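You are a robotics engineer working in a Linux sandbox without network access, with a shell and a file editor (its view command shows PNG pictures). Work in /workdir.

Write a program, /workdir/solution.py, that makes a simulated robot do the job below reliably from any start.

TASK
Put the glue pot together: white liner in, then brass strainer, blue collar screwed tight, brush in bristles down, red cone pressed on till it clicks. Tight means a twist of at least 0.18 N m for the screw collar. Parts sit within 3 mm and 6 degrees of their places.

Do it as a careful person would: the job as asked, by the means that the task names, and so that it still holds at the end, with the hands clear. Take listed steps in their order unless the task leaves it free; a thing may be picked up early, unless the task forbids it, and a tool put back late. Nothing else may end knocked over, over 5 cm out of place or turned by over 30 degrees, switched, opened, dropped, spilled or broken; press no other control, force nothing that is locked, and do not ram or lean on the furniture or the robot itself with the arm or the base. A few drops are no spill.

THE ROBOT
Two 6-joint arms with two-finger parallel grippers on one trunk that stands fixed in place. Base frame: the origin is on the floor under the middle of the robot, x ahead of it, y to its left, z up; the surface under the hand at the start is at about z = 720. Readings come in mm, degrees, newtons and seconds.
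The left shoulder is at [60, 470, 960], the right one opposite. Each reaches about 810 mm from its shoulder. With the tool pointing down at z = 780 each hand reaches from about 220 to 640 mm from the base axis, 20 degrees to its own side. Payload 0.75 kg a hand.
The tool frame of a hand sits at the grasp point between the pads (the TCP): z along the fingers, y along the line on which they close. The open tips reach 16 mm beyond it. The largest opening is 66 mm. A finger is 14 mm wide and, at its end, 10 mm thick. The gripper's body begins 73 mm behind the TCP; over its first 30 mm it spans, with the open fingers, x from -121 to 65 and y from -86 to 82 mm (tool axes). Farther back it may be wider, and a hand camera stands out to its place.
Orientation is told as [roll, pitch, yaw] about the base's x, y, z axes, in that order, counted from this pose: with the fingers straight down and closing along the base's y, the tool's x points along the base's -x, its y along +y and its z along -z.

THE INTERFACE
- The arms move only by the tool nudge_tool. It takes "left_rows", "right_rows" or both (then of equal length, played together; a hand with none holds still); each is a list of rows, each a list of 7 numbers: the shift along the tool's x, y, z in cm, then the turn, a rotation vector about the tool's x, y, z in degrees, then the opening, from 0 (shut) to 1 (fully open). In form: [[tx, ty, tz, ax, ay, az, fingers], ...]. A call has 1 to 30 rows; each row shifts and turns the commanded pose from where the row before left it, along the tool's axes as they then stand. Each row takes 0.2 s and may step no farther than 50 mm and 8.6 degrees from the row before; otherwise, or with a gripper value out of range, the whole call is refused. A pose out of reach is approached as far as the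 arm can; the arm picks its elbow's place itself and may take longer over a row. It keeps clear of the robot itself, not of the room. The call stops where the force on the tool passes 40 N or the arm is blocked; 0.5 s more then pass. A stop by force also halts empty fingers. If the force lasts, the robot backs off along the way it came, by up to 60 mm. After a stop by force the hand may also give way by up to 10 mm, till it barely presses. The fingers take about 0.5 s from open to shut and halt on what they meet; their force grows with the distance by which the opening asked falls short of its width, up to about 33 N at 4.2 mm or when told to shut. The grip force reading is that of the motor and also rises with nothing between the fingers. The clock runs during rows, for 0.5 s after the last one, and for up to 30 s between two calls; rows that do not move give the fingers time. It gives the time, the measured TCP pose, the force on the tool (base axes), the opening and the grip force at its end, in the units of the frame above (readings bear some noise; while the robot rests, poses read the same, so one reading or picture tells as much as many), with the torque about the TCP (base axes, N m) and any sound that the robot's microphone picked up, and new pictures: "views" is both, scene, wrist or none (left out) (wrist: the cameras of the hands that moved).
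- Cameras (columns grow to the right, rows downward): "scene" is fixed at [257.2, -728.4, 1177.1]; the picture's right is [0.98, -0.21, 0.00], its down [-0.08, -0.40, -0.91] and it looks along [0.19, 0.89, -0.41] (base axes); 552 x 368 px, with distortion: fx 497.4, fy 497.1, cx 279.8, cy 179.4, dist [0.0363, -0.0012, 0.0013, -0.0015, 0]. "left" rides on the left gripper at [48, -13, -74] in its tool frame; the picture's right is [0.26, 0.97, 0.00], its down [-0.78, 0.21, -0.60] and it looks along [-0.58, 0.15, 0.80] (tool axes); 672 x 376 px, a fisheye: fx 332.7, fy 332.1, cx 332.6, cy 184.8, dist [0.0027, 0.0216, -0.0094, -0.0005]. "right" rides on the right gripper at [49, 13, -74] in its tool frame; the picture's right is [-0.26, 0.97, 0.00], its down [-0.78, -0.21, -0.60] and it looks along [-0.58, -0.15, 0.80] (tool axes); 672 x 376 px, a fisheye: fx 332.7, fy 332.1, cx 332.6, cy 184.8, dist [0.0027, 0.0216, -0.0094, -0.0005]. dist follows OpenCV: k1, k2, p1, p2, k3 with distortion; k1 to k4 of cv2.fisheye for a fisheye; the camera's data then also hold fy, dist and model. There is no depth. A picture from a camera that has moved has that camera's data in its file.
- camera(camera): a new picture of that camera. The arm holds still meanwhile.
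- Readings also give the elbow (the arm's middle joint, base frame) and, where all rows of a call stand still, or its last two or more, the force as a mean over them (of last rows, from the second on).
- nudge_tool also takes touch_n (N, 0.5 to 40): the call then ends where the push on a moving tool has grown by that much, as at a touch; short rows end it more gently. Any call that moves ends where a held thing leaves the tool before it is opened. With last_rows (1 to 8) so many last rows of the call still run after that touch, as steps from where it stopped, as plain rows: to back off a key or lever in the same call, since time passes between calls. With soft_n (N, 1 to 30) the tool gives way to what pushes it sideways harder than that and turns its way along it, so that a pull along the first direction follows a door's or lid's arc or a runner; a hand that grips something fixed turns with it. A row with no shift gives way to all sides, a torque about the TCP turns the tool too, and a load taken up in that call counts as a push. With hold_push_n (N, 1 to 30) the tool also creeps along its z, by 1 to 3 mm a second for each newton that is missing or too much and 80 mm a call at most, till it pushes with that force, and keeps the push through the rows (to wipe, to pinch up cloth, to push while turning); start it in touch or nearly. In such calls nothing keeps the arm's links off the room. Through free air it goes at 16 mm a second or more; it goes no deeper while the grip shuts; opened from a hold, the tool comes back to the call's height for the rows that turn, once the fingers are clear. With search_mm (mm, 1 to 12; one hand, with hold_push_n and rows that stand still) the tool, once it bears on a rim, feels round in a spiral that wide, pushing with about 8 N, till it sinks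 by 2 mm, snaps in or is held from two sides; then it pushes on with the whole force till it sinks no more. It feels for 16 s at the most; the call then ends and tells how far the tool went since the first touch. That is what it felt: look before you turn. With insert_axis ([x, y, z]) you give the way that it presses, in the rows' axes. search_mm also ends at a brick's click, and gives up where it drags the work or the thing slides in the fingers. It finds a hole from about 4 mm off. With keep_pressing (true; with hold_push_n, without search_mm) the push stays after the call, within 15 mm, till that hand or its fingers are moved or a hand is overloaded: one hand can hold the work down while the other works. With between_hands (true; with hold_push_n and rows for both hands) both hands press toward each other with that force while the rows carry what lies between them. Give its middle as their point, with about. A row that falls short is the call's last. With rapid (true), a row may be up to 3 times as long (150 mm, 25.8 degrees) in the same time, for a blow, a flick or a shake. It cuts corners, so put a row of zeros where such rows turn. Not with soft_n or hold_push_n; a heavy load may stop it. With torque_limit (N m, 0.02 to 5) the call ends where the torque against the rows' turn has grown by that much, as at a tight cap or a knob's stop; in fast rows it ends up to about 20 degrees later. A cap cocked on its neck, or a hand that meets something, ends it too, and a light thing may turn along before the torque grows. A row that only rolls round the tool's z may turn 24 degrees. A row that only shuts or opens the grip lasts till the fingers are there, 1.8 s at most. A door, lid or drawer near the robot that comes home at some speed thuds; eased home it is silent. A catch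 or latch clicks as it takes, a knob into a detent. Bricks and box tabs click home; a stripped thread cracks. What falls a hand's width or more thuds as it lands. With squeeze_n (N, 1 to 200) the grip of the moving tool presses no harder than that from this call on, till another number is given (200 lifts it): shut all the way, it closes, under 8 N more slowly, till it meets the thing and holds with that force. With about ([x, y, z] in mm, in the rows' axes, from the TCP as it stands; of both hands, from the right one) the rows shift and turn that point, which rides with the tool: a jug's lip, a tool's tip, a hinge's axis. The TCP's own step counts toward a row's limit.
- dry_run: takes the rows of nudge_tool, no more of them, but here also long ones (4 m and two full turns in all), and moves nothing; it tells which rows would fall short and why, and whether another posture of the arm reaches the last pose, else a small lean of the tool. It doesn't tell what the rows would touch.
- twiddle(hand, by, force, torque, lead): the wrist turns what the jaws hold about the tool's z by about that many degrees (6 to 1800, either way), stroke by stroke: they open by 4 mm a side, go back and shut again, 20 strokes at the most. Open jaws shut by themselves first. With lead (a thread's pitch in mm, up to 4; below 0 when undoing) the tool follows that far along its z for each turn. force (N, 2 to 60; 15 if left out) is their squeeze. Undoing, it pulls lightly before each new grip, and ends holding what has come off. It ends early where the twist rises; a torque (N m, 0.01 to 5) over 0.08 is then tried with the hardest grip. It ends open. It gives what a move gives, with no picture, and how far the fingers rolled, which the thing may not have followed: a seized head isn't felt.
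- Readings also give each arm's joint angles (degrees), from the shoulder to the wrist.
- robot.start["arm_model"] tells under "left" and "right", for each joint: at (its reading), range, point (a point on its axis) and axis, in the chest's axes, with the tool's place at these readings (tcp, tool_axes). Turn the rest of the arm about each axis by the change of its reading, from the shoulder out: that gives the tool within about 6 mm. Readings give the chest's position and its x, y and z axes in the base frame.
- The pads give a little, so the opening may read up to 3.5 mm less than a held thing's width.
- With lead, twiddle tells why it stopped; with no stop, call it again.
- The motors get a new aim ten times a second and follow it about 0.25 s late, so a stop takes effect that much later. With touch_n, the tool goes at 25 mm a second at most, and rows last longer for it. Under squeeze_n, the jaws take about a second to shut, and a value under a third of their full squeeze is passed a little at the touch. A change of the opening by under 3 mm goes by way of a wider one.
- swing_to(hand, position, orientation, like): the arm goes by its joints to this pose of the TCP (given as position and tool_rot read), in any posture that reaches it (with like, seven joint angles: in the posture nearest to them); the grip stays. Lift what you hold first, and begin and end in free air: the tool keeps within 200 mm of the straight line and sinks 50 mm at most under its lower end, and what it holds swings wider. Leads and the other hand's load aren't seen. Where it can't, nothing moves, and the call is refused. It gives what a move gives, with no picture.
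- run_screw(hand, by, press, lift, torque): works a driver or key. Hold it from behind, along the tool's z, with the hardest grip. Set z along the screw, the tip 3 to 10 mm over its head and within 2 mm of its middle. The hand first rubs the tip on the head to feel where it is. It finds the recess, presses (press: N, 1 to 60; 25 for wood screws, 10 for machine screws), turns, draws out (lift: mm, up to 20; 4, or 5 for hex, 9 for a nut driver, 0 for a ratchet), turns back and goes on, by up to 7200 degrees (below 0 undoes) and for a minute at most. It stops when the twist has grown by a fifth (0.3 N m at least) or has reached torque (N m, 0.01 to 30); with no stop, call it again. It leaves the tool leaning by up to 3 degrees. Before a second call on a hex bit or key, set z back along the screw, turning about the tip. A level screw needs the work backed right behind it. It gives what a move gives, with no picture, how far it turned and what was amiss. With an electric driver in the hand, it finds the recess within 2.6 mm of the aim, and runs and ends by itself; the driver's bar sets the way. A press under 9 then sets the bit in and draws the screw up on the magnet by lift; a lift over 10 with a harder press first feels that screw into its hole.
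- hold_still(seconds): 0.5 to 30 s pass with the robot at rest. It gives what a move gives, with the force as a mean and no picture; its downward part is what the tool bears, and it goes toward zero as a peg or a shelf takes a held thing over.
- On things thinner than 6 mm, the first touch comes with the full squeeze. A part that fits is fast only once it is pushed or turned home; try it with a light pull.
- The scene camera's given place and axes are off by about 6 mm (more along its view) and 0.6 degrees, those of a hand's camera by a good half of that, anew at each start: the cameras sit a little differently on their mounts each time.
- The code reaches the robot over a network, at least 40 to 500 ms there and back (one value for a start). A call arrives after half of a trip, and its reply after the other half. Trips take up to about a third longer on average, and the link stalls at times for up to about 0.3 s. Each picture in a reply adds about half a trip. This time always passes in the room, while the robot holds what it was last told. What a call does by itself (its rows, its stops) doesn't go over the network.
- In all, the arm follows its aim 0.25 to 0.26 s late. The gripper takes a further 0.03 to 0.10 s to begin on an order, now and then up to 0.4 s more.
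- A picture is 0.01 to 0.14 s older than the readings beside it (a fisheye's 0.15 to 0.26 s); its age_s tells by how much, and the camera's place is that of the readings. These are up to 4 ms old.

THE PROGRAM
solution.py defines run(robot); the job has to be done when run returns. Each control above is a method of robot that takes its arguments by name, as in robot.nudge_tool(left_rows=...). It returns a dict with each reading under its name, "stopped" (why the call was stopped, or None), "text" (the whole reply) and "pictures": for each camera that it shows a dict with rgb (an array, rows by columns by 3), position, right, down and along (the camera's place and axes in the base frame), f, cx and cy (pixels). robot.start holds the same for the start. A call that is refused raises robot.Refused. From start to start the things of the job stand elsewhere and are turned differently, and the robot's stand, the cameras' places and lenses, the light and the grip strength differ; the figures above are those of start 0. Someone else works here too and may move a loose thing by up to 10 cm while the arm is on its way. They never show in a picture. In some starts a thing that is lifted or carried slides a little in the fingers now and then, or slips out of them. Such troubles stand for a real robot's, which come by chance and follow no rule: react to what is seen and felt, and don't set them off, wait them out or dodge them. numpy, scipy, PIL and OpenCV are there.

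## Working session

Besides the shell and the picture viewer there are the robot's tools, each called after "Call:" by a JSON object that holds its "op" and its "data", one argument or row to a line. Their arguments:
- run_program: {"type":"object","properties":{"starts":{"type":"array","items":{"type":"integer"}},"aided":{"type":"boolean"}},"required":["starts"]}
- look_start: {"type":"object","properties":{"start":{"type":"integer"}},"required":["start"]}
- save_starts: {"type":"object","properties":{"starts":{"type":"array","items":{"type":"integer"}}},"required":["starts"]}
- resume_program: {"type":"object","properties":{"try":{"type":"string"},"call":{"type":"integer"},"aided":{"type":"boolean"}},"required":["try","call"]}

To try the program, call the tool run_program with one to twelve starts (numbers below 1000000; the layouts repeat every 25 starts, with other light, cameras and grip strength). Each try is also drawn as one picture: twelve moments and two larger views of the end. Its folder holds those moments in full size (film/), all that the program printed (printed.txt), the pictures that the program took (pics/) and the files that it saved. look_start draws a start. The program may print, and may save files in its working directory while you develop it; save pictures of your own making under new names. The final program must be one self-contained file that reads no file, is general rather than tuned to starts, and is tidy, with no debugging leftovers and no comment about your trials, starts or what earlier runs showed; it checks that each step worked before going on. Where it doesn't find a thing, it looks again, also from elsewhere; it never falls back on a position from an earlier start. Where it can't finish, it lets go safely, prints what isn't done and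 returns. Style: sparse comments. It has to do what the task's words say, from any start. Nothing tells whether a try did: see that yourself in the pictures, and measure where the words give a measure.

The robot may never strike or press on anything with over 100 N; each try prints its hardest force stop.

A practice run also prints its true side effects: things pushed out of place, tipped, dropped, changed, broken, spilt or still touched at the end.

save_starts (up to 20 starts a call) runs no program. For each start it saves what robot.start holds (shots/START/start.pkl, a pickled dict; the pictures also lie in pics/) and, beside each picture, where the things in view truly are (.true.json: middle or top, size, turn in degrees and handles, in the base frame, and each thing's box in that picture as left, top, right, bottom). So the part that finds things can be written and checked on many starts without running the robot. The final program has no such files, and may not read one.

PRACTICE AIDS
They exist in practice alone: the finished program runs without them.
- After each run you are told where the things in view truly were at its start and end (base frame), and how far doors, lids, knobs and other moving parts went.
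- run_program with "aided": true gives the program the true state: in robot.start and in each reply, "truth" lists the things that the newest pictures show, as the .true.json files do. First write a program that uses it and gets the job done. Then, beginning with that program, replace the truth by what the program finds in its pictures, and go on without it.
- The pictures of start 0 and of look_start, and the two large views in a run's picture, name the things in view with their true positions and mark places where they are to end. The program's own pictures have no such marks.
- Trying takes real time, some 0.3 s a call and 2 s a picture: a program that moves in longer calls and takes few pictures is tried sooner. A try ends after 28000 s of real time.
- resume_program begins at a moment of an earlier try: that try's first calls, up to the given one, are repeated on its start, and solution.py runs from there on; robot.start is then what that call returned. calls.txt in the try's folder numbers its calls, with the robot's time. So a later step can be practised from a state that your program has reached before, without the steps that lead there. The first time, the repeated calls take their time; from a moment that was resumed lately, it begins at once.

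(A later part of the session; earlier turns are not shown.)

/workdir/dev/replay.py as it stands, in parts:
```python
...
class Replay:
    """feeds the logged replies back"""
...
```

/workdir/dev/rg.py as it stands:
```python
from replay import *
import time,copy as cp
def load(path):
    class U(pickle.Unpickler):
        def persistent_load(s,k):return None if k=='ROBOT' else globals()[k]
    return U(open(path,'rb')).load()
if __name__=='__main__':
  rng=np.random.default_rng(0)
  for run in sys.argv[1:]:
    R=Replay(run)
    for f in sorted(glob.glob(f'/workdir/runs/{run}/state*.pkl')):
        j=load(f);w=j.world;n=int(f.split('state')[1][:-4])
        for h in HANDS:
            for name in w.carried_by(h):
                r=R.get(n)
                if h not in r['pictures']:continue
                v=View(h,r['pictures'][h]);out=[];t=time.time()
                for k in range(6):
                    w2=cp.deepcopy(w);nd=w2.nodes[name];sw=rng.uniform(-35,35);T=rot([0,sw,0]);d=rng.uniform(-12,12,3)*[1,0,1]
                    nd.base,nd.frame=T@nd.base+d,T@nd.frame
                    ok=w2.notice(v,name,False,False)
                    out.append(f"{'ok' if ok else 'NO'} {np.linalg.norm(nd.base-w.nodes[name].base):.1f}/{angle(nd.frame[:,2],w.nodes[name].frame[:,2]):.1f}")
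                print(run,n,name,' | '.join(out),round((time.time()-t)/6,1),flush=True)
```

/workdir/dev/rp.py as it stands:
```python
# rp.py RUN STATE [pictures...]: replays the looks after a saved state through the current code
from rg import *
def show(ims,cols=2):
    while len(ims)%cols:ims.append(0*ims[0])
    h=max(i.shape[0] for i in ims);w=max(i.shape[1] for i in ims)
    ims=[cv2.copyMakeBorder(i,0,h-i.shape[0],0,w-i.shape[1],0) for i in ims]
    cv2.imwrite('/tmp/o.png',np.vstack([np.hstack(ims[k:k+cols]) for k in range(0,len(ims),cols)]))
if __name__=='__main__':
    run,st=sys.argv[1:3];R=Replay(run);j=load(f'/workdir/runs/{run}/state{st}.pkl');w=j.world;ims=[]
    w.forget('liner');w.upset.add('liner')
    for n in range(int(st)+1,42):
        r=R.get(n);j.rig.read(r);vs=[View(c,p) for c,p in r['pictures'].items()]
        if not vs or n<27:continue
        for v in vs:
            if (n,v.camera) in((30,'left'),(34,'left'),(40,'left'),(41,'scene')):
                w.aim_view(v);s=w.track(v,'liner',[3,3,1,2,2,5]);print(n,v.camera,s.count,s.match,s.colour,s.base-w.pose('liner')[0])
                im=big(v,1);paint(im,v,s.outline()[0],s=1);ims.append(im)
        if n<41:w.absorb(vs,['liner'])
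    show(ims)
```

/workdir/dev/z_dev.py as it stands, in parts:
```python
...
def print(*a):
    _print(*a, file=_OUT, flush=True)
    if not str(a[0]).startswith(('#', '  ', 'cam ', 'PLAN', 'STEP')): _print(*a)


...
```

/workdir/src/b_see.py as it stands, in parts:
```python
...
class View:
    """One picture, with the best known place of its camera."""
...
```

Call:
{"op": "run_program", "data": {
  "starts": [88,89,90,91,92,93],
  "aided": true
}}

```text
start 88: the program ran to its end; ended at 314 s after 70 calls; force stops 0; side effects: none; picture: runs/036_start88/film.png
truly, at the start (base frame, mm): glue pot middle [476.0, 47.0, 759.0], turned -94.0 degrees; liner middle [436.0, 242.0, 755.0], turned -155.0 degrees; strainer middle [584.0, 164.0, 755.0], turned -106.0 degrees; pot brush middle [472.0, 154.0, 777.0], turned 0.0 degrees; screw collar middle [431.0, -171.0, 740.0], turned -91.0 degrees; cone cap middle [586.0, -199.0, 748.0], turned -96.0 degrees; brush holder middle [592.0, 40.0, 749.0], turned -90.0 degrees
truly, at the end (base frame, mm): glue pot middle [476.0, 47.0, 759.0], turned -94.0 degrees; liner middle [470.0, 36.0, 822.0], turned 176.0 degrees; strainer middle [584.0, 164.0, 755.0], turned -106.0 degrees; pot brush middle [472.0, 154.0, 777.0], turned 0.0 degrees; screw collar middle [431.0, -171.0, 740.0], turned -91.0 degrees; cone cap middle [586.0, -199.0, 748.0], turned -96.0 degrees; belt switch middle [682.0, 362.0, 831.0], turned to -45.0 degrees (shut -45.0, open 45.0); belt speed dial middle [682.0, 419.0, 831.0], turned to -45.0 degrees (shut -45.0, open 45.0); gluer switch middle [682.0, 305.0, 831.0], turned to -45.0 degrees (shut -45.0, open 45.0); heater switch middle [682.0, 476.0, 831.0],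 turned to -45.0 degrees (shut -45.0, open 45.0); temperature dial middle [682.0, 533.0, 831.0], turned to 0.0 degrees (shut -45.0, open 45.0)
truly, parts that move: gluer switch turns from -45 (shut) to 45 (open) degrees: -45 at the start, -45 to -45 on the way, -45 at the end; belt switch turns from -45 (shut) to 45 (open) degrees: -45 at the start, -45 to -45 on the way, -45 at the end; belt speed dial turns from -45 (shut) to 45 (open) degrees: -45 at the start, -45 to -45 on the way, -45 at the end; heater switch turns from -45 (shut) to 45 (open) degrees: -45 at the start, -45 to -45 on the way, -45 at the end; temperature dial turns from -45 (shut) to 45 (open) degrees: 0 at the start, 0 to 0 on the way, 0 at the end
DROP liner stage 0 seating [91.1  4.1  0.4]
With the liner: dropped on purpose.
Giving up: the liner is nowhere to be seen.
Not done: liner, strainer, collar, brush, cone.
real 364 cpu 133 calls 70

start 89: the program ran to its end; ended at 583 s after 192 calls; force stops 0; side effects: none; picture: runs/036_start89/film.png
truly, at the start (base frame, mm): glue pot middle [361.0, 79.0, 759.0], turned -171.0 degrees; liner middle [486.0, 218.0, 755.0], turned 165.0 degrees; strainer middle [478.0, 133.0, 755.0], turned 102.0 degrees; pot brush middle [367.0, 210.0, 777.0], turned -137.0 degrees; screw collar middle [357.0, -144.0, 740.0], turned -137.0 degrees; cone cap middle [436.0, -58.0, 748.0], turned 162.0 degrees; gluer switch middle [582.0, 305.0, 831.0], turned to -45.0 degrees (shut -45.0, open 45.0); brush holder middle [492.0, 40.0, 749.0], turned -90.0 degrees; belt switch middle [582.0, 362.0, 831.0], turned to -45.0 degrees (shut -45.0, open 45.0); belt speed dial middle [582.0, 419.0, 831.0], turned to -45.0 degrees (shut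 -45.0, open 45.0); heater switch middle [582.0, 476.0, 831.0], turned to -45.0 degrees (shut -45.0, open 45.0); temperature dial middle [582.0, 533.0, 831.0], turned to 0.0 degrees (shut -45.0, open 45.0)
truly, at the end (base frame, mm): glue pot middle [363.0, 79.0, 759.0], turned -172.0 degrees; screw collar middle [363.0, 79.0, 810.0], turned -86.0 degrees; cone cap middle [363.0, 79.0, 849.0], turned 160.0 degrees; belt switch middle [582.0, 362.0, 831.0], turned to -45.0 degrees (shut -45.0, open 45.0); belt speed dial middle [582.0, 419.0, 831.0], turned to -45.0 degrees (shut -45.0, open 45.0); gluer switch middle [582.0, 305.0, 831.0], turned to -45.0 degrees (shut -45.0, open 45.0); heater switch middle [582.0, 476.0, 831.0], turned to -45.0 degrees (shut -45.0, open 45.0); temperature dial middle [582.0, 533.0, 831.0], turned to 0.0 degrees (shut -45.0, open 45.0); brush holder middle [492.0, 40.0, 749.0], turned -90.0 degrees
truly, parts that move: gluer switch turns from -45 (shut) to 45 (open) degrees: -45 at the start, -45 to -45 on the way, -45 at the end; belt switch turns from -45 (shut) to 45 (open) degrees: -45 at the start, -45 to -45 on the way, -45 at the end; belt speed dial turns from -45 (shut) to 45 (open) degrees: -45 at the start, -45 to -45 on the way, -45 at the end; heater switch turns from -45 (shut) to 45 (open) degrees: -45 at the start, -45 to -45 on the way, -45 at the end; temperature dial turns from -45 (shut) to 45 (open) degrees: 0 at the start, 0 to 0 on the way, 0 at the end
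DROP liner stage 1 seating [69.3  2.3  0.5]
With the liner: dropped on purpose.
DROP strainer stage 0 seating [88.5  3.   0.1]
With the strainer: dropped on purpose.
DROP collar stage 1 seating [33.4  1.7  0.4]
With the collar: dropped on purpose.
DROP brush stage 1 seating [86.   0.9  0.3]
With the brush: dropped on purpose.
DROP cone stage 0 seating [73.5  5.1  0.3]
With the cone: dropped on purpose.
The glue pot is put together.
real 568 cpu 104 calls 192

start 90: the program ran to its end; ended at 589 s after 193 calls; force stops 0; side effects: none; picture: runs/036_start90/film.png
truly, at the start (base frame, mm): glue pot middle [448.0, -17.0, 759.0], turned -88.0 degrees; liner middle [590.0, 127.0, 755.0], turned -74.0 degrees; strainer middle [438.0, 125.0, 755.0], turned 103.0 degrees; pot brush middle [476.0, -227.0, 777.0], turned -162.0 degrees; screw collar middle [417.0, -144.0, 740.0], turned -99.0 degrees; cone cap middle [600.0, -196.0, 748.0], turned 180.0 degrees; gluer switch middle [682.0, 255.0, 831.0], turned to -45.0 degrees (shut -45.0, open 45.0); brush holder middle [592.0, -10.0, 749.0], turned -90.0 degrees; belt switch middle [682.0, 312.0, 831.0], turned to -45.0 degrees (shut -45.0, open 45.0); belt speed dial middle [682.0, 369.0, 831.0], turned to -45.0 degrees (shut -45.0, open 45.0)
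truly, at the end (base frame, mm): glue pot middle [436.0, -22.0, 759.0], turned -92.0 degrees; screw collar middle [436.0, -22.0, 810.0], turned 178.0 degrees; cone cap middle [436.0, -22.0, 849.0], turned -145.0 degrees; belt speed dial middle [682.0, 369.0, 831.0], turned to -45.0 degrees (shut -45.0, open 45.0); heater switch middle [682.0, 426.0, 831.0], turned to -45.0 degrees (shut -45.0, open 45.0); belt switch middle [682.0, 312.0, 831.0], turned to -45.0 degrees (shut -45.0, open 45.0); temperature dial middle [682.0, 483.0, 831.0], turned to 0.0 degrees (shut -45.0, open 45.0); gluer switch middle [682.0, 255.0, 831.0], turned to -45.0 degrees (shut -45.0, open 45.0)
truly, parts that move: gluer switch turns from -45 (shut) to 45 (open) degrees: -45 at the start, -45 to -45 on the way, -45 at the end; belt switch turns from -45 (shut) to 45 (open) degrees: -45 at the start, -45 to -45 on the way, -45 at the end; belt speed dial turns from -45 (shut) to 45 (open) degrees: -45 at the start, -45 to -45 on the way, -45 at the end; heater switch turns from -45 (shut) to 45 (open) degrees: -45 at the start, -45 to -45 on the way, -45 at the end; temperature dial turns from -45 (shut) to 45 (open) degrees: 0 at the start, 0 to 0 on the way, 0 at the end; glue roller turns from 0 (shut) to 360 (open) degrees: 0 at the start, 0 to 0 on the way, 0 at the end
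DROP liner stage 1 seating [69.7  1.8  0.2]
With the liner: dropped on purpose.
DROP strainer stage 0 seating [90.8  0.6  0.5]
With the strainer: dropped on purpose.
DROP collar stage 2 seating [33.5  1.   0.5]
With the collar: dropped on purpose.
DROP brush stage 1 seating [84.4  2.2  0.3]
With the brush: dropped on purpose.
With the cone: the cone has moved.
DROP cone stage 0 seating [78.5 12.6  1. ]
With the cone: dropped on purpose.
The glue pot is put together.
real 578 cpu 98 calls 193

start 91: the program ran to its end; ended at 538 s after 185 calls; force stops 0; side effects: none; picture: runs/036_start91/film.png
truly, at the start (base frame, mm): glue pot middle [478.0, 52.0, 759.0], turned -86.0 degrees; liner middle [503.0, 260.0, 755.0], turned -13.0 degrees; strainer middle [584.0, -108.0, 755.0], turned -2.0 degrees; pot brush middle [595.0, 178.0, 777.0], turned 124.0 degrees; screw collar middle [393.0, -68.0, 740.0], turned -121.0 degrees; cone cap middle [518.0, -180.0, 748.0], turned -10.0 degrees; brush holder middle [592.0, 40.0, 749.0], turned -90.0 degrees; gluer switch middle [682.0, 305.0, 831.0], turned to -45.0 degrees (shut -45.0, open 45.0)
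truly, at the end (base frame, mm): glue pot middle [471.0, 58.0, 759.0], turned -85.0 degrees; screw collar middle [471.0, 58.0, 810.0], turned -120.0 degrees; cone cap middle [471.0, 58.0, 849.0], turned 90.0 degrees; belt switch middle [682.0, 362.0, 831.0], turned to -45.0 degrees (shut -45.0, open 45.0); belt speed dial middle [682.0, 419.0, 831.0], turned to -45.0 degrees (shut -45.0, open 45.0); gluer switch middle [682.0, 305.0, 831.0], turned to -45.0 degrees (shut -45.0, open 45.0); heater switch middle [682.0, 476.0, 831.0], turned to -45.0 degrees (shut -45.0, open 45.0); temperature dial middle [682.0, 533.0, 831.0], turned to 0.0 degrees (shut -45.0, open 45.0)
truly, parts that move: gluer switch turns from -45 (shut) to 45 (open) degrees: -45 at the start, -45 to -45 on the way, -45 at the end; belt switch turns from -45 (shut) to 45 (open) degrees: -45 at the start, -45 to -45 on the way, -45 at the end; belt speed dial turns from -45 (shut) to 45 (open) degrees: -45 at the start, -45 to -45 on the way, -45 at the end; heater switch turns from -45 (shut) to 45 (open) degrees: -45 at the start, -45 to -45 on the way, -45 at the end; temperature dial turns from -45 (shut) to 45 (open) degrees: 0 at the start, 0 to 0 on the way, 0 at the end
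DROP liner stage 0 seating [92.4  1.7  0.5]
With the liner: dropped on purpose.
DROP strainer stage 0 seating [90.6  1.8  0.6]
With the strainer: dropped on purpose.
DROP collar stage 0 seating [58.2  1.2  0.6]
With the collar: dropped on purpose.
DROP brush stage 1 seating [87.1  1.4  0.4]
With the brush: dropped on purpose.
DROP cone stage 1 seating [51.1  0.3  0.4]
With the cone: dropped on purpose.
The glue pot is put together.
real 549 cpu 101 calls 185

start 92: the program ran to its end; ended at 540 s after 188 calls; force stops 0; side effects: none; picture: runs/036_start92/film.png
truly, at the start (base frame, mm): glue pot middle [404.0, 51.0, 759.0], turned 147.0 degrees; liner middle [541.0, 159.0, 755.0], turned 2.0 degrees; strainer middle [479.0, 231.0, 755.0], turned 173.0 degrees; pot brush middle [483.0, -95.0, 777.0], turned 174.0 degrees; screw collar middle [378.0, -185.0, 740.0], turned 40.0 degrees; cone cap middle [529.0, -167.0, 748.0], turned 60.0 degrees; gluer switch middle [632.0, 305.0, 831.0], turned to -45.0 degrees (shut -45.0, open 45.0); belt switch middle [632.0, 362.0, 831.0], turned to -45.0 degrees (shut -45.0, open 45.0); brush holder middle [542.0, 40.0, 749.0], turned -90.0 degrees; belt speed dial middle [632.0, 419.0, 831.0], turned to -45.0 degrees (shut -45.0, open 45.0); heater switch middle [632.0, 476.0, 831.0], turned to -45.0 degrees (shut -45.0, open 45.0)
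truly, at the end (base frame, mm): glue pot middle [405.0, 50.0, 759.0], turned 147.0 degrees; screw collar middle [405.0, 50.0, 810.0], turned -164.0 degrees; cone cap middle [405.0, 50.0, 849.0], turned 100.0 degrees; belt switch middle [632.0, 362.0, 831.0], turned to -45.0 degrees (shut -45.0, open 45.0); belt speed dial middle [632.0, 419.0, 831.0], turned to -45.0 degrees (shut -45.0, open 45.0); gluer switch middle [632.0, 305.0, 831.0], turned to -45.0 degrees (shut -45.0, open 45.0); heater switch middle [632.0, 476.0, 831.0], turned to -45.0 degrees (shut -45.0, open 45.0); temperature dial middle [632.0, 533.0, 831.0], turned to 0.0 degrees (shut -45.0, open 45.0)
truly, parts that move: gluer switch turns from -45 (shut) to 45 (open) degrees: -45 at the start, -45 to -45 on the way, -45 at the end; belt switch turns from -45 (shut) to 45 (open) degrees: -45 at the start, -45 to -45 on the way, -45 at the end; belt speed dial turns from -45 (shut) to 45 (open) degrees: -45 at the start, -45 to -45 on the way, -45 at the end; heater switch turns from -45 (shut) to 45 (open) degrees: -45 at the start, -45 to -45 on the way, -45 at the end; temperature dial turns from -45 (shut) to 45 (open) degrees: 0 at the start, 0 to 0 on the way, 0 at the end
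DROP liner stage 2 seating [64.7  0.6  0.2]
With the liner: dropped on purpose.
DROP strainer stage 1 seating [67.9  0.6  0.3]
With the strainer: dropped on purpose.
DROP collar stage 2 seating [33.8  0.9  0.1]
With the collar: dropped on purpose.
DROP brush stage 2 seating [86.2  0.5  0.5]
With the brush: dropped on purpose.
DROP cone stage 2 seating [55.7  1.3  0.1]
With the cone: dropped on purpose.
The glue pot is put together.
real 556 cpu 98 calls 188

start 93: the program ran to its end; ended at 616 s after 190 calls; force stops 0; side effects: none; picture: runs/036_start93/film.png
truly, at the start (base frame, mm): glue pot middle [544.0, -97.0, 759.0], turned -109.0 degrees; liner middle [530.0, 134.0, 755.0], turned -128.0 degrees; strainer middle [410.0, 9.0, 755.0], turned -63.0 degrees; pot brush middle [353.0, 90.0, 777.0], turned 51.0 degrees; screw collar middle [433.0, 181.0, 740.0], turned 146.0 degrees; cone cap middle [413.0, -143.0, 748.0], turned -103.0 degrees; brush holder middle [542.0, 40.0, 749.0], turned -90.0 degrees; gluer switch middle [632.0, 305.0, 831.0], turned to -45.0 degrees (shut -45.0, open 45.0); belt switch middle [632.0, 362.0, 831.0], turned to -45.0 degrees (shut -45.0, open 45.0)
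truly, at the end (base frame, mm): glue pot middle [518.0, -122.0, 759.0], turned -109.0 degrees; pot brush middle [683.0, -80.0, 734.0], turned 161.0 degrees; screw collar middle [518.0, -122.0, 810.0], turned 128.0 degrees; cone cap middle [413.0, -143.0, 748.0], turned -103.0 degrees; belt switch middle [632.0, 362.0, 831.0], turned to -45.0 degrees (shut -45.0, open 45.0); belt speed dial middle [632.0, 419.0, 831.0], turned to -45.0 degrees (shut -45.0, open 45.0); gluer switch middle [632.0, 305.0, 831.0], turned to -45.0 degrees (shut -45.0, open 45.0); heater switch middle [632.0, 476.0, 831.0], turned to -45.0 degrees (shut -45.0, open 45.0); temperature dial middle [632.0, 533.0, 831.0], turned to 0.0 degrees (shut -45.0, open 45.0)
truly, parts that move: gluer switch turns from -45 (shut) to 45 (open) degrees: -45 at the start, -45 to -45 on the way, -45 at the end; belt switch turns from -45 (shut) to 45 (open) degrees: -45 at the start, -45 to -45 on the way, -45 at the end; belt speed dial turns from -45 (shut) to 45 (open) degrees: -45 at the start, -45 to -45 on the way, -45 at the end; heater switch turns from -45 (shut) to 45 (open) degrees: -45 at the start, -45 to -45 on the way, -45 at the end; temperature dial turns from -45 (shut) to 45 (open) degrees: 0 at the start, 0 to 0 on the way, 0 at the end
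DROP liner stage 0 seating [87.5  1.4  0.5]
With the liner: dropped on purpose.
DROP strainer stage 0 seating [91.4  0.4  0.3]
With the strainer: dropped on purpose.
DROP collar stage 2 seating [31.8  1.1  0.7]
With the collar: dropped on purpose.
DROP brush stage 0 seating [108.3  12.7   0.7]
With the brush: dropped on purpose.
With the brush: no hand can bring the brush to the pot.
With the brush: no hand can bring the brush to the pot.
With the brush: no hand can bring the brush to the pot.
With the brush: no hand can bring the brush to the pot.
With the brush: no hand can bring the brush to the pot.
With the brush: no hand can bring the brush to the pot.
With the brush: no hand can bring the brush to the pot.
With the brush: no hand can bring the brush to the pot.
Giving up: the brush does not get into its place.
Not done: brush, cone.
real 580 cpu 122 calls 190
```

```bash
cd /workdir && python dev/sm.py 036; tail -n 70 runs/036_start88/debug.txt | cut -c1-260 | head -30; cd dev; cat > rp2.py <<'EOF'
from rp import *
run='036_start88'
R=Replay(run);ims=[]
k=[n for n in range(len(R.L)) if len(R.files[n])==3]
print(k)
for n in k[1:2]:
    r=R.get(n)
    ims+=[big(View(c,p),1) for c,p in r['pictures'].items()]
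    print([t for t in r['truth'] if t['name']=='liner'])
r=R.get(len(R.L)-8)
ims+=[big(View(c,p),1) for c,p in r['pictures'].items()][:1]
show(ims)
EOF
OMP_NUM_THREADS=1 python rp2.py
```

```text
start88 71 strokes 0 Tz [] F 15 search 0 uns 0 heard [] off {'liner': (13, 50, 31), 'strainer': (159, -26, 0), 'screw col': (223, -70, 0), 'pot brush': (107, -32, 0), 'cone cap': (269, -101, 0)} ['find liner']
start89 193 strokes 4 Tz [0.26, 0.36, 0.42] F 23 search 0 uns 0 heard ['thud', 'snap'] off {'pot brush': (4, 0, 0)} ['find liner', 'find strainer', 'find collar', 'find brush', 'find cone', 'push_home cone', 'insert brushx2', 'pick brushx2']
start90 194 strokes 4 Tz [0.36, 0.25, 0.42] F 27 search 0 uns 0 heard ['snap'] off {'pot brush': (2, 0, 0)} ['find liner', 'find strainer', 'slide_pot', 'find collar', 'find brush', 'find cone', 'push_home cone', 'pick conex2']
start91 186 strokes 4 Tz [0.39, 0.28, 0.42] F 23 search 0 uns 0 heard ['thud', 'snap'] off {} ['find liner', 'find strainer', 'slide_pot', 'find collar', 'find brush', 'find cone', 'push_home cone']
start92 189 strokes 4 Tz [0.38, 0.28, 0.47] F 23 search 0 uns 0 heard ['snap'] off {} ['find liner', 'find strainer', 'find collar', 'find brush', 'find cone', 'push_home cone']
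start93 191 strokes 4 Tz [0.32, 0.36, 0.4] F 23 search 0 uns 0 heard [] off {'pot brush': (170, -75, 85), 'cone cap': (107, -101, 0)} ['find liner', 'find strainer', 'slide_pot', 'find collar', 'find brush']
    seating liner [91.1  4.1  0.4]
    seating liner [91.1  4.1  0.4]
DROP liner stage 0 seating [91.1  4.1  0.4]
#26 t81.0 nudge l n2  p[478.6  40.3 896.7] F[ 2.7 -2.2  2.4] Tz-0.03 op55.4/0.0 
#27 t82.8 nudge l n6  p[478.9  39.5 930.7] F[-0.1  0.6 -4.4] Tz0.02 op55.4/0.1 
#28 t84.8 nudge l n2  p[479.5  38.8 934.3] F[10.1 -9.8  0.8] Tz-0.02 op0.0/25.8 
With the liner: dropped on purpose.
#29 t90.8 nudge l n25  p[479.9  38.9 936.7] F[ 1.8 -2.  -1.5] Tz-0.03 op65.8/0.0 
STEP find liner
    see #30 l:str(165,0.89,1.9) l:col(116,0.93,0.9) l:con(61,1.00,1.3) l:hol(160,0.93,1.0) r:pot(200,0.70,1.2) r:str(76,0.75,1.2) r:col(149,0.89,1.3) r:bru(58,0.73,1.8) r:con(45,1.00,1.6) r:hol(77,0.88,1.4) s:pot(197,0.79,1.6) s:str(74,0.79,1.4) s:col(126,0.96
        pot*[475.8  50.  717.9][ 0.1 -0. ] T[ 0.1 -3.   2.6]t0y-94
#31 t102.5 nudge l n8  p[471.7 129.  943.5] F[ 9.1 -8.6 -0.3] Tz0.02 op65.8/0.0 
    see #32 l:pot(351,0.77,1.4) l:str(134,0.89,2.1) l:bru(95,0.80,1.1) l:hol(143,0.90,1.2) s:pot(197,0.79,1.5) s:str(74,0.79,1.3) s:col(126,0.96,1.0) s:bru(46,0.71,1.7) s:con(44,1.00,1.0) s:hol(81,0.93,0.5)
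        pot*[475.9  50.1 717.9][ 0.1 -0. ] T[ 0.  -3.1  2.6]t0y-94
#33 t113.5 nudge l n19  p[315.8 143.3 952.4] F[ 5.7 -7.1  0.7] Tz0.01 op65.8/0.0 
    see #34 l:pot(322,0.70,1.2) l:col(128,0.89,1.4) l:bru(28,0.83,1.8) l:con(45,1.00,1.3) l:hol(108,0.80,1.2) s:pot(197,0.79,1.4) s:str(74,0.80,1.5) s:col(126,0.97,0.9) s:bru(46,0.70,1.7) s:con(44,1.00,0.9) s:hol(81,0.93,0.4)
        pot*[476.   50.1 718. ][ 0.1 -0. ] T[-0.1 -3.1  2.5]t0y-94
#35 t124.7 nudge l n20  p[364.6 368.1 988.1] F[ 6.6 -1.5  1.8] Tz-0.09 op65.8/0.0 
#36 t131.2 nudge r n29  p[ 469.8 -139.1  946. ] F[-9.9 -7.9 -3. ] Tz0.02 op66.2/0.0 
    see #37 r:pot(99,0.88,1.8) r:con(71,1.00,0.6) r:hol(128,0.85,1.3) s:pot(197,0.78,1.2) s:str(74,0.79,1.4) s:col(126,0.96,0.9) s:bru(40,0.64,0.6) s:con(44,1.00,0.9) s:hol(81,0.93,0.5)
        pot*[475.7  50.  717.9][ 0.1 -0. ] T[ 0.3 -3.   2.6]t0y-94
#38 t143.3 nudge r n20  p[ 312.4 -156.3  950.4] F[ 5.5  7.  -0.2] Tz0.04 op66.2/0.1 
    see #39 r:pot(284,0.74,1.1) r:col(187,0.92,1.5) r:bru(75,0.91,3.3) r:hol(101,0.91,0.9) s:pot(197,0.78,1.3) s:str(74,0.82,1.4) s:col(126,0.96,1.0) s:bru(48,0.66,1.3) s:con(44,1.00,0.8) s:hol(81,0.93,0.4)
        pot*[475.2  49.7 717.7][ 0.1 -0. ] T[ 0.8 -2.7  2.8]t0y-94
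#40 t156.6 nudge r n22  p[ 358.1 -369.3  991.3] F[6.7 1.4 0.2] Tz0.07 op66.2/0.1 
#41 t160.7 nudge l n17  p[463.9 269.4 953.5] F[-7.5  4.  -1.9] Tz-0.08 op65.8/0.1 
    see #42 l:pot(140,0.82,1.1) l:str(149,0.90,2.4) l:bru(68,0.91,1.5) s:pot(197,0.80,1.3) s:str(74,0.79,1.4) s:col(126,0.96,0.9) s:bru(48,0.66,1.2) s:con(44,1.00,0.9) s:hol(81,0.93,0.3)
        pot*[475.3  49.8 717.7][ 0.1 -0. ] T[ 0.7 -2.8  2.8]t0y-94
#43 t171.4 nudge l n17  p[303.9 290.4 948.4] F[ 6.3 -3.8  0.8] Tz-0.03 op65.8/0.0 
    see #44 l:pot(236,0.65,0.5) l:str(117,0.75,1.7) l:bru(95,0.90,1.3) l:hol(89,0.83,1.7) s:pot(197,0.80,1.1) s:str(74,0.79,1.5) s:col(126,0.97,0.8) s:bru(46,0.71,1.8) s:con(44,1.00,0.8) s:hol(81,0.93,0.4)
[0, 30]
[{'name': 'liner', 'centre': [470.0, 36.0, 822.0], 'size': [51.0, 51.0, 71.0], 'yaw': 176.0, 'tilt': 31, 'foot_top_z': [774.0, 870.0]}]
```

View /tmp/o.png

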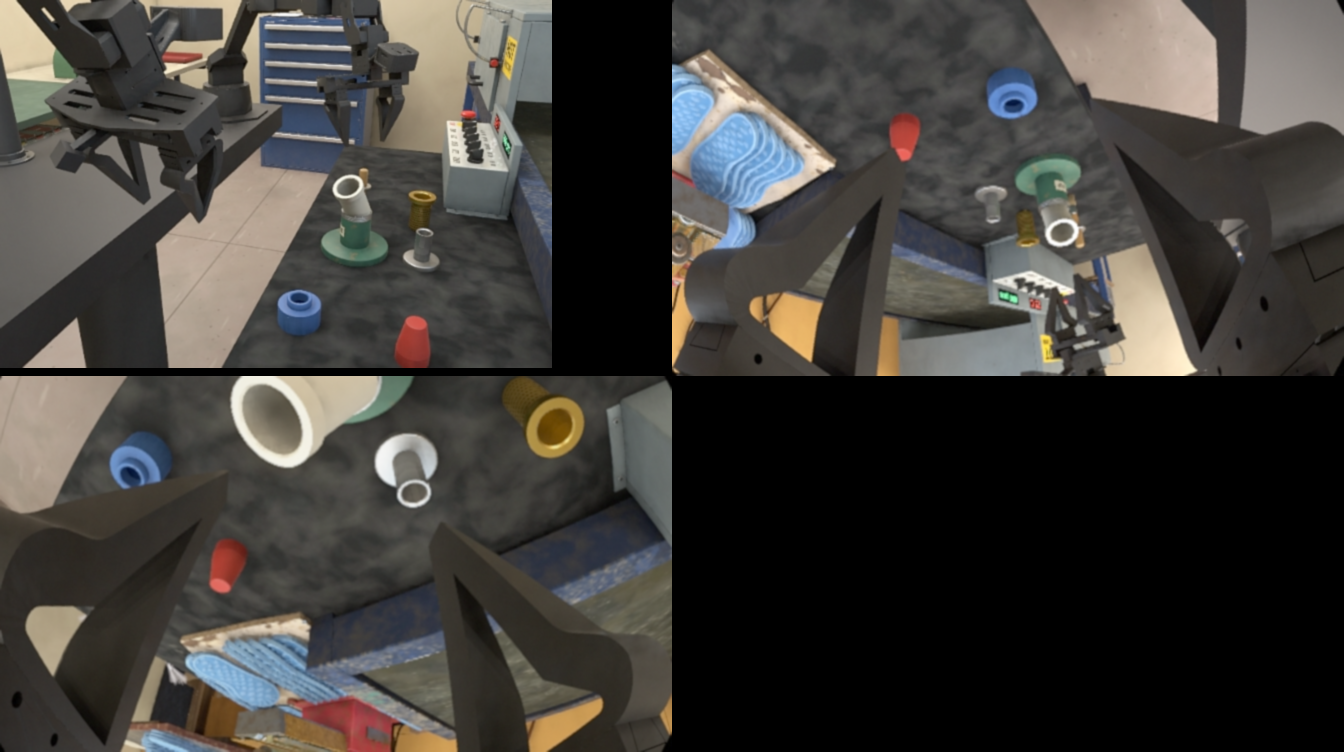

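```bash
cd /workdir && sed -n 1,175p src/a_geo.py; n=$(grep -n "DROP brush" runs/036_start89/debug.txt | head -1 | cut -d: -f1); tail -n +$n runs/036_start89/debug.txt | cut -c1-330 | grep -v "^#\|miss \[" | tail -n 62
```

```text
"""Assembles the glue pot: liner, strainer, screw collar, brush and cone cap.

All parts are turned shapes. Their outlines are fitted to the pictures, and one Kalman
filter draws from these fits both the places of the parts and the errors of arms and cameras.
Units: mm, degrees, newtons.
"""
import re
from collections import namedtuple
from contextlib import suppress
from copy import copy
from functools import reduce
from itertools import combinations, product

import cv2
import numpy as np
from scipy import ndimage
from scipy.spatial import ConvexHull, cKDTree

TABLE = 720.0
RAD = np.pi / 180
UP = np.array([0.0, 0.0, 1.0])
DOWN = np.diag([-1.0, 1.0, -1.0])
HANDS = ("left", "right")


class Trouble(Exception):
    """A step has failed, but may be tried again."""


class NoWay(Trouble):
    """Going by what has been seen so far, there is no way to do a step with this thing."""

    def __init__(self, reason, thing):
        super().__init__(reason)
        self.thing = thing


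class GiveUp(Exception):
    """The job cannot be finished."""


def other(hand):
    return HANDS[hand == "left"]


def rot(vector):
    return cv2.Rodrigues(np.asarray(vector, float) * RAD)[0]


def rotvec(matrix):
    skew = np.array([matrix[2, 1] - matrix[1, 2], matrix[0, 2] - matrix[2, 0], matrix[1, 0] - matrix[0, 1]]) / 2
    if np.trace(matrix) > 2.99:
        return skew / RAD
    return cv2.Rodrigues(matrix)[0].ravel() / RAD


def squared_up(matrix):
    u, _, vt = np.linalg.svd(np.asarray(matrix, float))
    return u @ vt


def unit(vector):
    return vector / (np.linalg.norm(vector, axis=-1, keepdims=True) + 1e-12)


def angle(a, b):
    return np.arccos(np.clip(unit(a) @ unit(b), -1, 1)) / RAD


def bearing(vector):
    return np.arctan2(vector[1], vector[0]) / RAD


def turn_onto(a, b):
    return rot(unit(np.cross(a, b)) * angle(a, b))


def axes_along(axis, side):
    across = unit(side - (side @ axis) * axis)
    return np.column_stack([np.cross(across, axis), across, axis])


def carried(offset):
    """Maps a small shift and turn at one point to those at a point this far from it."""
    out = np.eye(6)
    out[:3, 3:] = np.cross(np.eye(3), offset).T * RAD
    return out


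def turned(matrix):
    return np.kron(np.eye(2), matrix)


def spaced(count):
    return (np.arange(count) + 0.5) / count


class Shape:
    """A turned part. Profile rows: radius, height, whether that circle shows. Slope: of its axis when it lies."""

    def __init__(self, profile, patches, slope=0):
        table = np.array(profile, float)
        self.r, self.z, self.shows = table[:, 0], table[:, 1], table[:, 2] > 0
        self.radius, self.height = self.r.max(), self.z.max()
        self.patches, self.slope = np.array(patches, float), slope
        steps = set(zip(np.maximum(self.r[1:], self.r[:-1]), np.maximum(self.z[1:], self.z[:-1])))
        self.bulk = np.array([a for a in steps if not any(b != a and b[0] >= a[0] and b[1] >= a[1] for b in steps)]).T
        self.hull = np.array([[r * np.cos(phi), r * np.sin(phi), z] for r, top in self.bulk.T
                              for z in (0, top / 2, top) for phi in 2 * np.pi * spaced(12)])

    def lying(self, heading):
        return rot([0, 0, heading]) @ rot([0, 90 - self.slope, 0])

    def resting(self, place, frame):
        """Where the foot is when the part rests with these axes on the place."""
        axis = frame[:, 2]
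        return place - axis * [1, 1, 0] * self.height / 2 + (self.r * np.hypot(*axis[:2]) - self.z * axis[2]).max() * UP

    def hides(self, points, eye):
        """Which of the points (in the part's frame) the part hides from the eye."""
        ray = unit(eye - points)
        (x, y, z), (dx, dy, dz) = points.T[:, :, None], ray.T[:, :, None]
        r0, r1, z0, z1 = self.r[:-1], self.r[1:], self.z[:-1], self.z[1:]
        flat = z0 == z1
        t = (z0[flat] - z) / np.where(np.abs(dz) < 1e-9, 1e-9, dz)
        r = np.hypot(x + t * dx, y + t * dy)
        hidden = ((t > 0.8) & ((r - r0[flat]) * (r - r1[flat]) < 0)).any(1)
        r0, r1, z0, z1 = r0[~flat], r1[~flat], z0[~flat], z1[~flat]
        slope = (r1 - r0) / (z1 - z0)
        r = r0 + slope * (z - z0) - 0.15 * np.sign(z1 - z0)
        a = dx * dx + dy * dy - (slope * dz) ** 2 + 1e-12
        b = x * dx + y * dy - r * slope * dz
        disc = b * b - a * (x * x + y * y - r * r)
        for sign in (-1, 1):
            t = (sign * np.sqrt(np.abs(disc)) - b) / a
            hidden |= ((disc > 0) & (t > 0.8) & ((z + t * dz - z0) * (z + t * dz - z1) < 0)).any(1)
        return hidden

    def outline(self, eye, step):
        """Points and tangents of the rims and flanks that show from the eye."""
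        points, tangents = [], []
        for r, z in zip(self.r[self.shows], self.z[self.shows]):
            phi = 2 * np.pi * spaced(max(12, int(2 * np.pi * r / step)))
            points.append(np.c_[r * np.cos(phi), r * np.sin(phi), np.full(len(phi), z)])
            tangents.append(np.c_[-np.sin(phi), np.cos(phi), np.zeros(len(phi))])
        for r0, r1, z0, z1 in zip(self.r, self.r[1:], self.z, self.z[1:]):
            if z1 - z0 < 4:
                continue
            ratio = (r0 + (r1 - r0) * (eye[2] - z0) / (z1 - z0)) / (np.hypot(*eye[:2]) + 1e-9)
            if abs(ratio) >= 1:
                continue
            share = spaced(max(1, int(0.8 * (z1 - z0) / step)))[:, None]
            for phi in np.arctan2(eye[1], eye[0]) + np.array([-1, 1]) * np.arccos(ratio):
                low, high = (np.array([r * np.cos(phi), r * np.sin(phi), z]) for r, z in ((r0, z0), (r1, z1)))
                points.append(low + share * (high - low))
                tangents.append(np.tile(unit(high - low), (len(share), 1)))
        points, tangents = np.vstack(points), np.vstack(tangents)
        seen = ~self.hides(points, eye)
        return points[seen], tangents[seen]

    def distance(self, points):
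        """How far the points (in the part's frame) are from the part, taken as solid from its foot up."""
        r, z = np.hypot(points[..., :1], points[..., 1:2]), points[..., 2:]
        gaps = np.stack([r - self.bulk[0], np.maximum(z - self.bulk[1], -z)])
        return (np.linalg.norm(np.maximum(gaps, 0), axis=0) + np.minimum(gaps.max(0), 0)).min(-1)

    def skin(self, azimuth, grown=0.0):
        """Points on the coloured patches that face the azimuth, or beside the flanks if grown."""
        r, z = self.patches.T
        turns = np.array([-90, 90] if grown else [-55, -25, 0, 25, 55]) * RAD
        phi = np.asarray(azimuth)[..., None] + np.repeat(turns, len(r))
        r, z = np.tile(r + grown, len(turns)), np.tile(z, len(turns))
        return np.stack([r * np.cos(phi), r * np.sin(phi), z + 0 * phi], -1)


    seating brush [0.5 2.  1.8]
PLAN brush left grasp (0, None) cost 0 heading -50
STEP pick brush left
    see #144 l:pot(72,0.99,1.1) l:col(246,0.76,0.9) l:bru(121,0.84,1.1) l:con(41,1.00,0.6) l:hol(109,0.91,1.1)
        pot*[356.7  79.5 719.3][0.1 0.1] T[ 6.2 -0.6  1.2]t0y-172 | bru*[359.5  76.7 750.4][-1.2  1.1] at[ 2.7 -2.9 31.1] T[ 4.7 -0.8  1.9]t0y-147
    see #146 l:pot(59,1.00,0.8) l:col(219,0.72,5.6) l:bru(129,0.80,1.3) l:con(42,1.00,0.5) l:hol(102,0.92,1.6)
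        pot*[356.7  79.5 719.3][0.1 0.1] T[ 6.2 -0.6  1.2]t0y-172 | bru*[359.4  76.8 750.4][-1.2  1.1] at[ 2.6 -2.8 31.1] T[ 4.8 -0.9  1.8]t0y-147
    see #148 l:pot(94,0.87,1.4) l:col(248,0.61,6.2) l:bru(165,0.85,4.0) l:con(51,0.98,0.7) l:hol(92,0.86,1.6)
        pot*[356.7  79.5 719.4][0.2 0.1] T[ 6.2 -0.5  1.1]t0y-172 | bru*[359.   77.1 750.6][-0.9  0.9] at[ 2.2 -2.4 31.2] T[ 4.9 -1.   1.7]t0y-147
    see #151 l:bru(102,0.80,1.4) l:pot(66,0.95,1.1) l:col(249,0.72,3.2)
        pot*[356.7  79.4 719.3][0.1 0.1] T[ 6.2 -0.5  1.2]t0y-172 | col*[359.1  78.5 788.6][-4.3  2.5] at[ 2.2 -1.1 69.3] T[ 5.3 -0.3  1.7]t0y-86 | bru*[360.1  76.6 779. ][-1.3  1.3] in[ 2.5 -0.3 99.9][  0.1   0.  -57.3] pot[ 3.4 -2.9 59.7] T[ 6.1 -0.9  0.3]t1y-147
  STATE 151
STEP insert brush left
    see #153 l:bru(174,0.90,2.9) l:pot(69,1.00,0.8) l:col(175,0.85,3.7) r:bru(59,0.85,1.1) r:pot(128,0.87,0.9) r:col(99,0.92,3.7) r:con(50,0.99,1.1) r:hol(81,0.85,0.4)
        pot*[356.7  79.5 719.3][0.1 0.1] T[ 6.2 -0.6  1.2]t0y-172 | col*[358.6  78.7 788.8][-3.3  2. ] at[ 1.8 -0.9 69.4] T[ 5.5 -0.4  1.5]t0y-86 | bru*[355.5  83.2 856.5][ 0.9 -1.2] in[  4.1  -0.3 100.4][ -1.1   0.1 -57.3] pot[ -1.3   3.7 137.2] T[ 5.6 -1.   0.7]t2y-147
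    see #155 l:bru(173,0.92,0.7) l:pot(60,1.00,1.0) l:col(170,0.73,1.4) r:bru(55,0.82,0.9) r:pot(128,0.86,0.8) r:col(99,0.90,3.2) r:con(50,0.99,1.1) r:hol(81,0.85,0.3)
        pot*[356.7  79.5 719.3][0.1 0.1] T[ 6.2 -0.6  1.2]t0y-172 | col*[358.5  78.8 788.7][-2.9  1.9] at[ 1.6 -0.8 69.4] T[ 5.5 -0.4  1.5]t0y-86 | bru*[357.9  80.3 836.7][-0.  -0.1] in[  4.2  -0.2 100.4][ -1.1   0.1 -57.3] pot[  1.2   0.8 117.3] T[ 5.1 -1.2  1.6]t0y-147
    see #160 l:bru(99,0.82,1.5) l:pot(113,0.89,0.6) l:col(283,0.79,9.2) r:bru(27,0.94,2.2) r:pot(128,0.86,0.8) r:col(77,0.91,1.1) r:con(50,0.99,1.4) r:hol(81,0.85,0.4)
        pot*[356.7  79.5 719.3][0.2 0.1] T[ 6.2 -0.6  1.2]t0y-172 | col*[356.8  79.5 788.9][0.3 0.2] at[-0.1 -0.1 69.6] T[ 6.1 -0.6  1.3]t0y-86 | bru*[356.   80.2 750.8][0.4 0. ] in[  4.   -0.3 100.5][ -1.1   0.2 -57.3] pot[-0.7  0.7 31.5] T[ 5.5 -1.2  1.4]t0y-147
    see #161 l:bru(99,0.81,1.4) l:pot(100,0.97,0.5) l:col(283,0.84,0.6) r:bru(27,0.83,0.9) r:pot(127,0.80,0.7) r:col(77,0.89,0.9) r:con(50,0.99,1.3) r:hol(81,0.85,0.4)
        pot*[356.7  79.5 719.3][0.2 0.1] T[ 6.2 -0.6  1.2]t0y-172 | col*[356.7  79.6 788.9][0.4 0.2] at[-0.2 -0.1 69.5] T[ 6.1 -0.6  1.3]t0y-86 | bru*[356.   80.1 750.7][0.4 0.1] in[  3.9  -0.3 100.5][ -1.    0.2 -57.3] pot[-0.7  0.6 31.4] T[ 5.6 -1.2  1.5]t0y-147
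    seating brush [0.8 0.7 0.2]
  STATE 163
    see #164 l:pot(62,0.99,0.9) l:col(252,0.76,1.6) l:bru(120,0.83,1.4) l:con(41,1.00,1.0) l:hol(101,0.92,1.4) r:pot(126,0.85,0.8) r:col(77,0.90,1.0) r:bru(41,0.91,2.4) r:con(50,0.97,1.4) r:hol(81,0.85,0.4)
        pot*[356.7  79.5 719.3][0.2 0.1] T[ 6.1 -0.5  1.2]t0y-172 | bru*[356.   80.1 750.5][0.3 0. ] at[-0.8  0.6 31.2] T[ 5.7 -1.2  1.8]t0y-147
    seating brush [0.6 0.9 0.1]
  STATE 164
PLAN cone left grasp (25, None) cost 36 heading -50
STEP pick cone left
    see #166 l:con(161,0.99,1.5) l:hol(270,0.88,2.0)
        pot?[356.8  79.5 719.3][0.2 0.1] T[ 6.1 -0.6  1.2]t0y-172 | bru?[356.   80.2 750.5][0.3 0. ] at[-0.8  0.6 31.2] T[ 5.7 -1.2  1.7]t0y-147 | con*[430.2 -56.8 719. ][0. 0.] T[ 5.8 -1.2  1. ]t0y162
    see #170 l:con(131,0.87,1.8) l:hol(216,0.88,2.6)
        pot?[356.8  79.5 719.3][0.2 0.1] T[ 6.1 -0.6  1.2]t0y-172 | bru?[356.1  80.2 750.5][0.3 0. ] at[-0.8  0.6 31.2] T[ 5.6 -1.2  1.7]t0y-147 | con*[430.1 -56.8 719. ][0. 0.] T[ 5.9 -1.2  1. ]t0y162
    see #172 l:con(295,0.87,3.1) l:hol(122,0.74,1.3)
        pot?[356.6  79.6 719.5][0.2 0.1] T[ 6.2 -0.7  1. ]t0y-172 | bru?[355.9  80.3 750.7][0.3 0. ] at[-0.8  0.6 31.2] T[ 5.8 -1.3  1.5]t0y-147 | con*[430.  -56.7 719.1][0.  0.1] T[ 6.  -1.3  0.9]t0y162
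    see #176 l:con(274,0.81,1.0) l:hol(203,0.82,1.5)
        pot?[356.7  79.6 719.4][0.2 0.1] T[ 6.2 -0.7  1.1]t0y-172 | bru?[356.   80.2 750.7][0.3 0. ] at[-0.8  0.6 31.2] T[ 5.8 -1.3  1.6]t0y-147 | con*[430.3 -55.9 744.5][-0.6  1. ] in[ 6.4 -0.1 20.1][-23.1  -0.2 -52.4] T[ 6.  -1.5  1.5]t0y162
  STATE 176
STEP insert cone left
    see #179 l:con(273,0.86,0.6) l:col(64,0.91,1.7) l:bru(71,0.86,4.1) l:hol(71,0.98,1.8) r:con(38,0.91,2.8) r:pot(126,0.83,0.9) r:col(77,0.90,0.8) r:bru(41,0.89,2.4) r:hol(81,0.86,0.5)
        pot*[356.9  79.5 719.3][0.2 0.1] T[ 6.  -0.6  1.2]t0y-172 | bru*[356.5  79.7 750.5][0.  0.3] at[-0.5  0.1 31.2] T[ 5.5 -1.   1.7]t0y-147 | con*[361.3  83.4 892.8][ 0.1 -0.2] in[ 6.4 -0.1 20.3][-23.1  -0.2 -52.4] pot[  4.4   3.9 173.5] T[ 5.7 -1.3  1.2]t1y162
    seating cone [73.5  5.1  0.3]
    seating cone [73.5  5.1  0.3]
DROP cone stage 0 seating [73.5  5.1  0.3]
With the cone: dropped on purpose.
STEP find cone
    see #184 l:con(55,0.90,0.8) l:con(54,0.91,0.6) l:hol(140,0.92,1.3) r:pot(126,0.81,0.7) r:col(64,0.96,0.9) r:con(44,0.88,3.6) r:hol(81,0.84,0.4) s:pot(128,0.91,1.1) s:col(65,0.97,1.3) s:con(45,0.94,2.0) s:hol(91,0.93,0.3)
        pot*[356.8  79.5 719.3][0.2 0.1] T[ 6.1 -0.6  1.2]t0y-172 | con*[356.5  79.8 823.7][3.4 9.7] at[ -0.6   0.  104.4] T[ 5.8 -0.5  0.7]t10y160
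    see #185 l:con(47,0.87,1.9) l:hol(141,0.89,1.2) r:pot(126,0.82,0.7) r:col(62,1.00,1.0) r:con(44,0.85,1.8) r:hol(81,0.84,0.4)
        pot*[356.9  79.5 719.3][0.2 0.1] T[ 6.  -0.6  1.2]t0y-172 | con*[356.6  79.7 823.7][3.3 9.7] at[ -0.5   0.  104.5] T[ 5.8 -0.5  0.7]t10y160
    seating cone [ 4.5  5.8 10.1]
STEP push_home cone
    seating cone [ 4.5  5.8 10.1]
    see #188 l:pot(69,1.00,0.7) l:col(134,0.89,1.5) l:con(144,0.96,2.0) r:pot(126,0.83,0.8) r:col(62,1.00,1.0) r:con(43,0.81,0.9) r:hol(81,0.86,0.5)
        pot*[356.8  79.5 719.2][0.2 0.1] T[ 6.1 -0.6  1.3]t0y-172 | con*[357.1  79.8 823.6][2.8 9.6] at[  0.    0.1 104.4] T[ 5.5 -0.5  0.8]t10y160
  STATE 190
    see #191 l:pot(66,1.00,0.7) l:col(129,0.92,3.2) r:pot(126,0.81,0.6) r:col(62,0.89,1.2) r:con(44,0.92,4.7) r:hol(81,0.84,0.4)
        pot*[356.8  79.5 719.2][0.2 0.1] T[ 6.1 -0.6  1.3]t0y-172 | con*[356.7  79.2 818.8][1.  3.5] at[-0.4 -0.5 99.6] T[ 5.8 -1.9  2.2]t0y160
    seating cone [-0.4  1.4  3.5]
  STATE 191
The glue pot is put together.
real 568 cpu 104 calls 192
```

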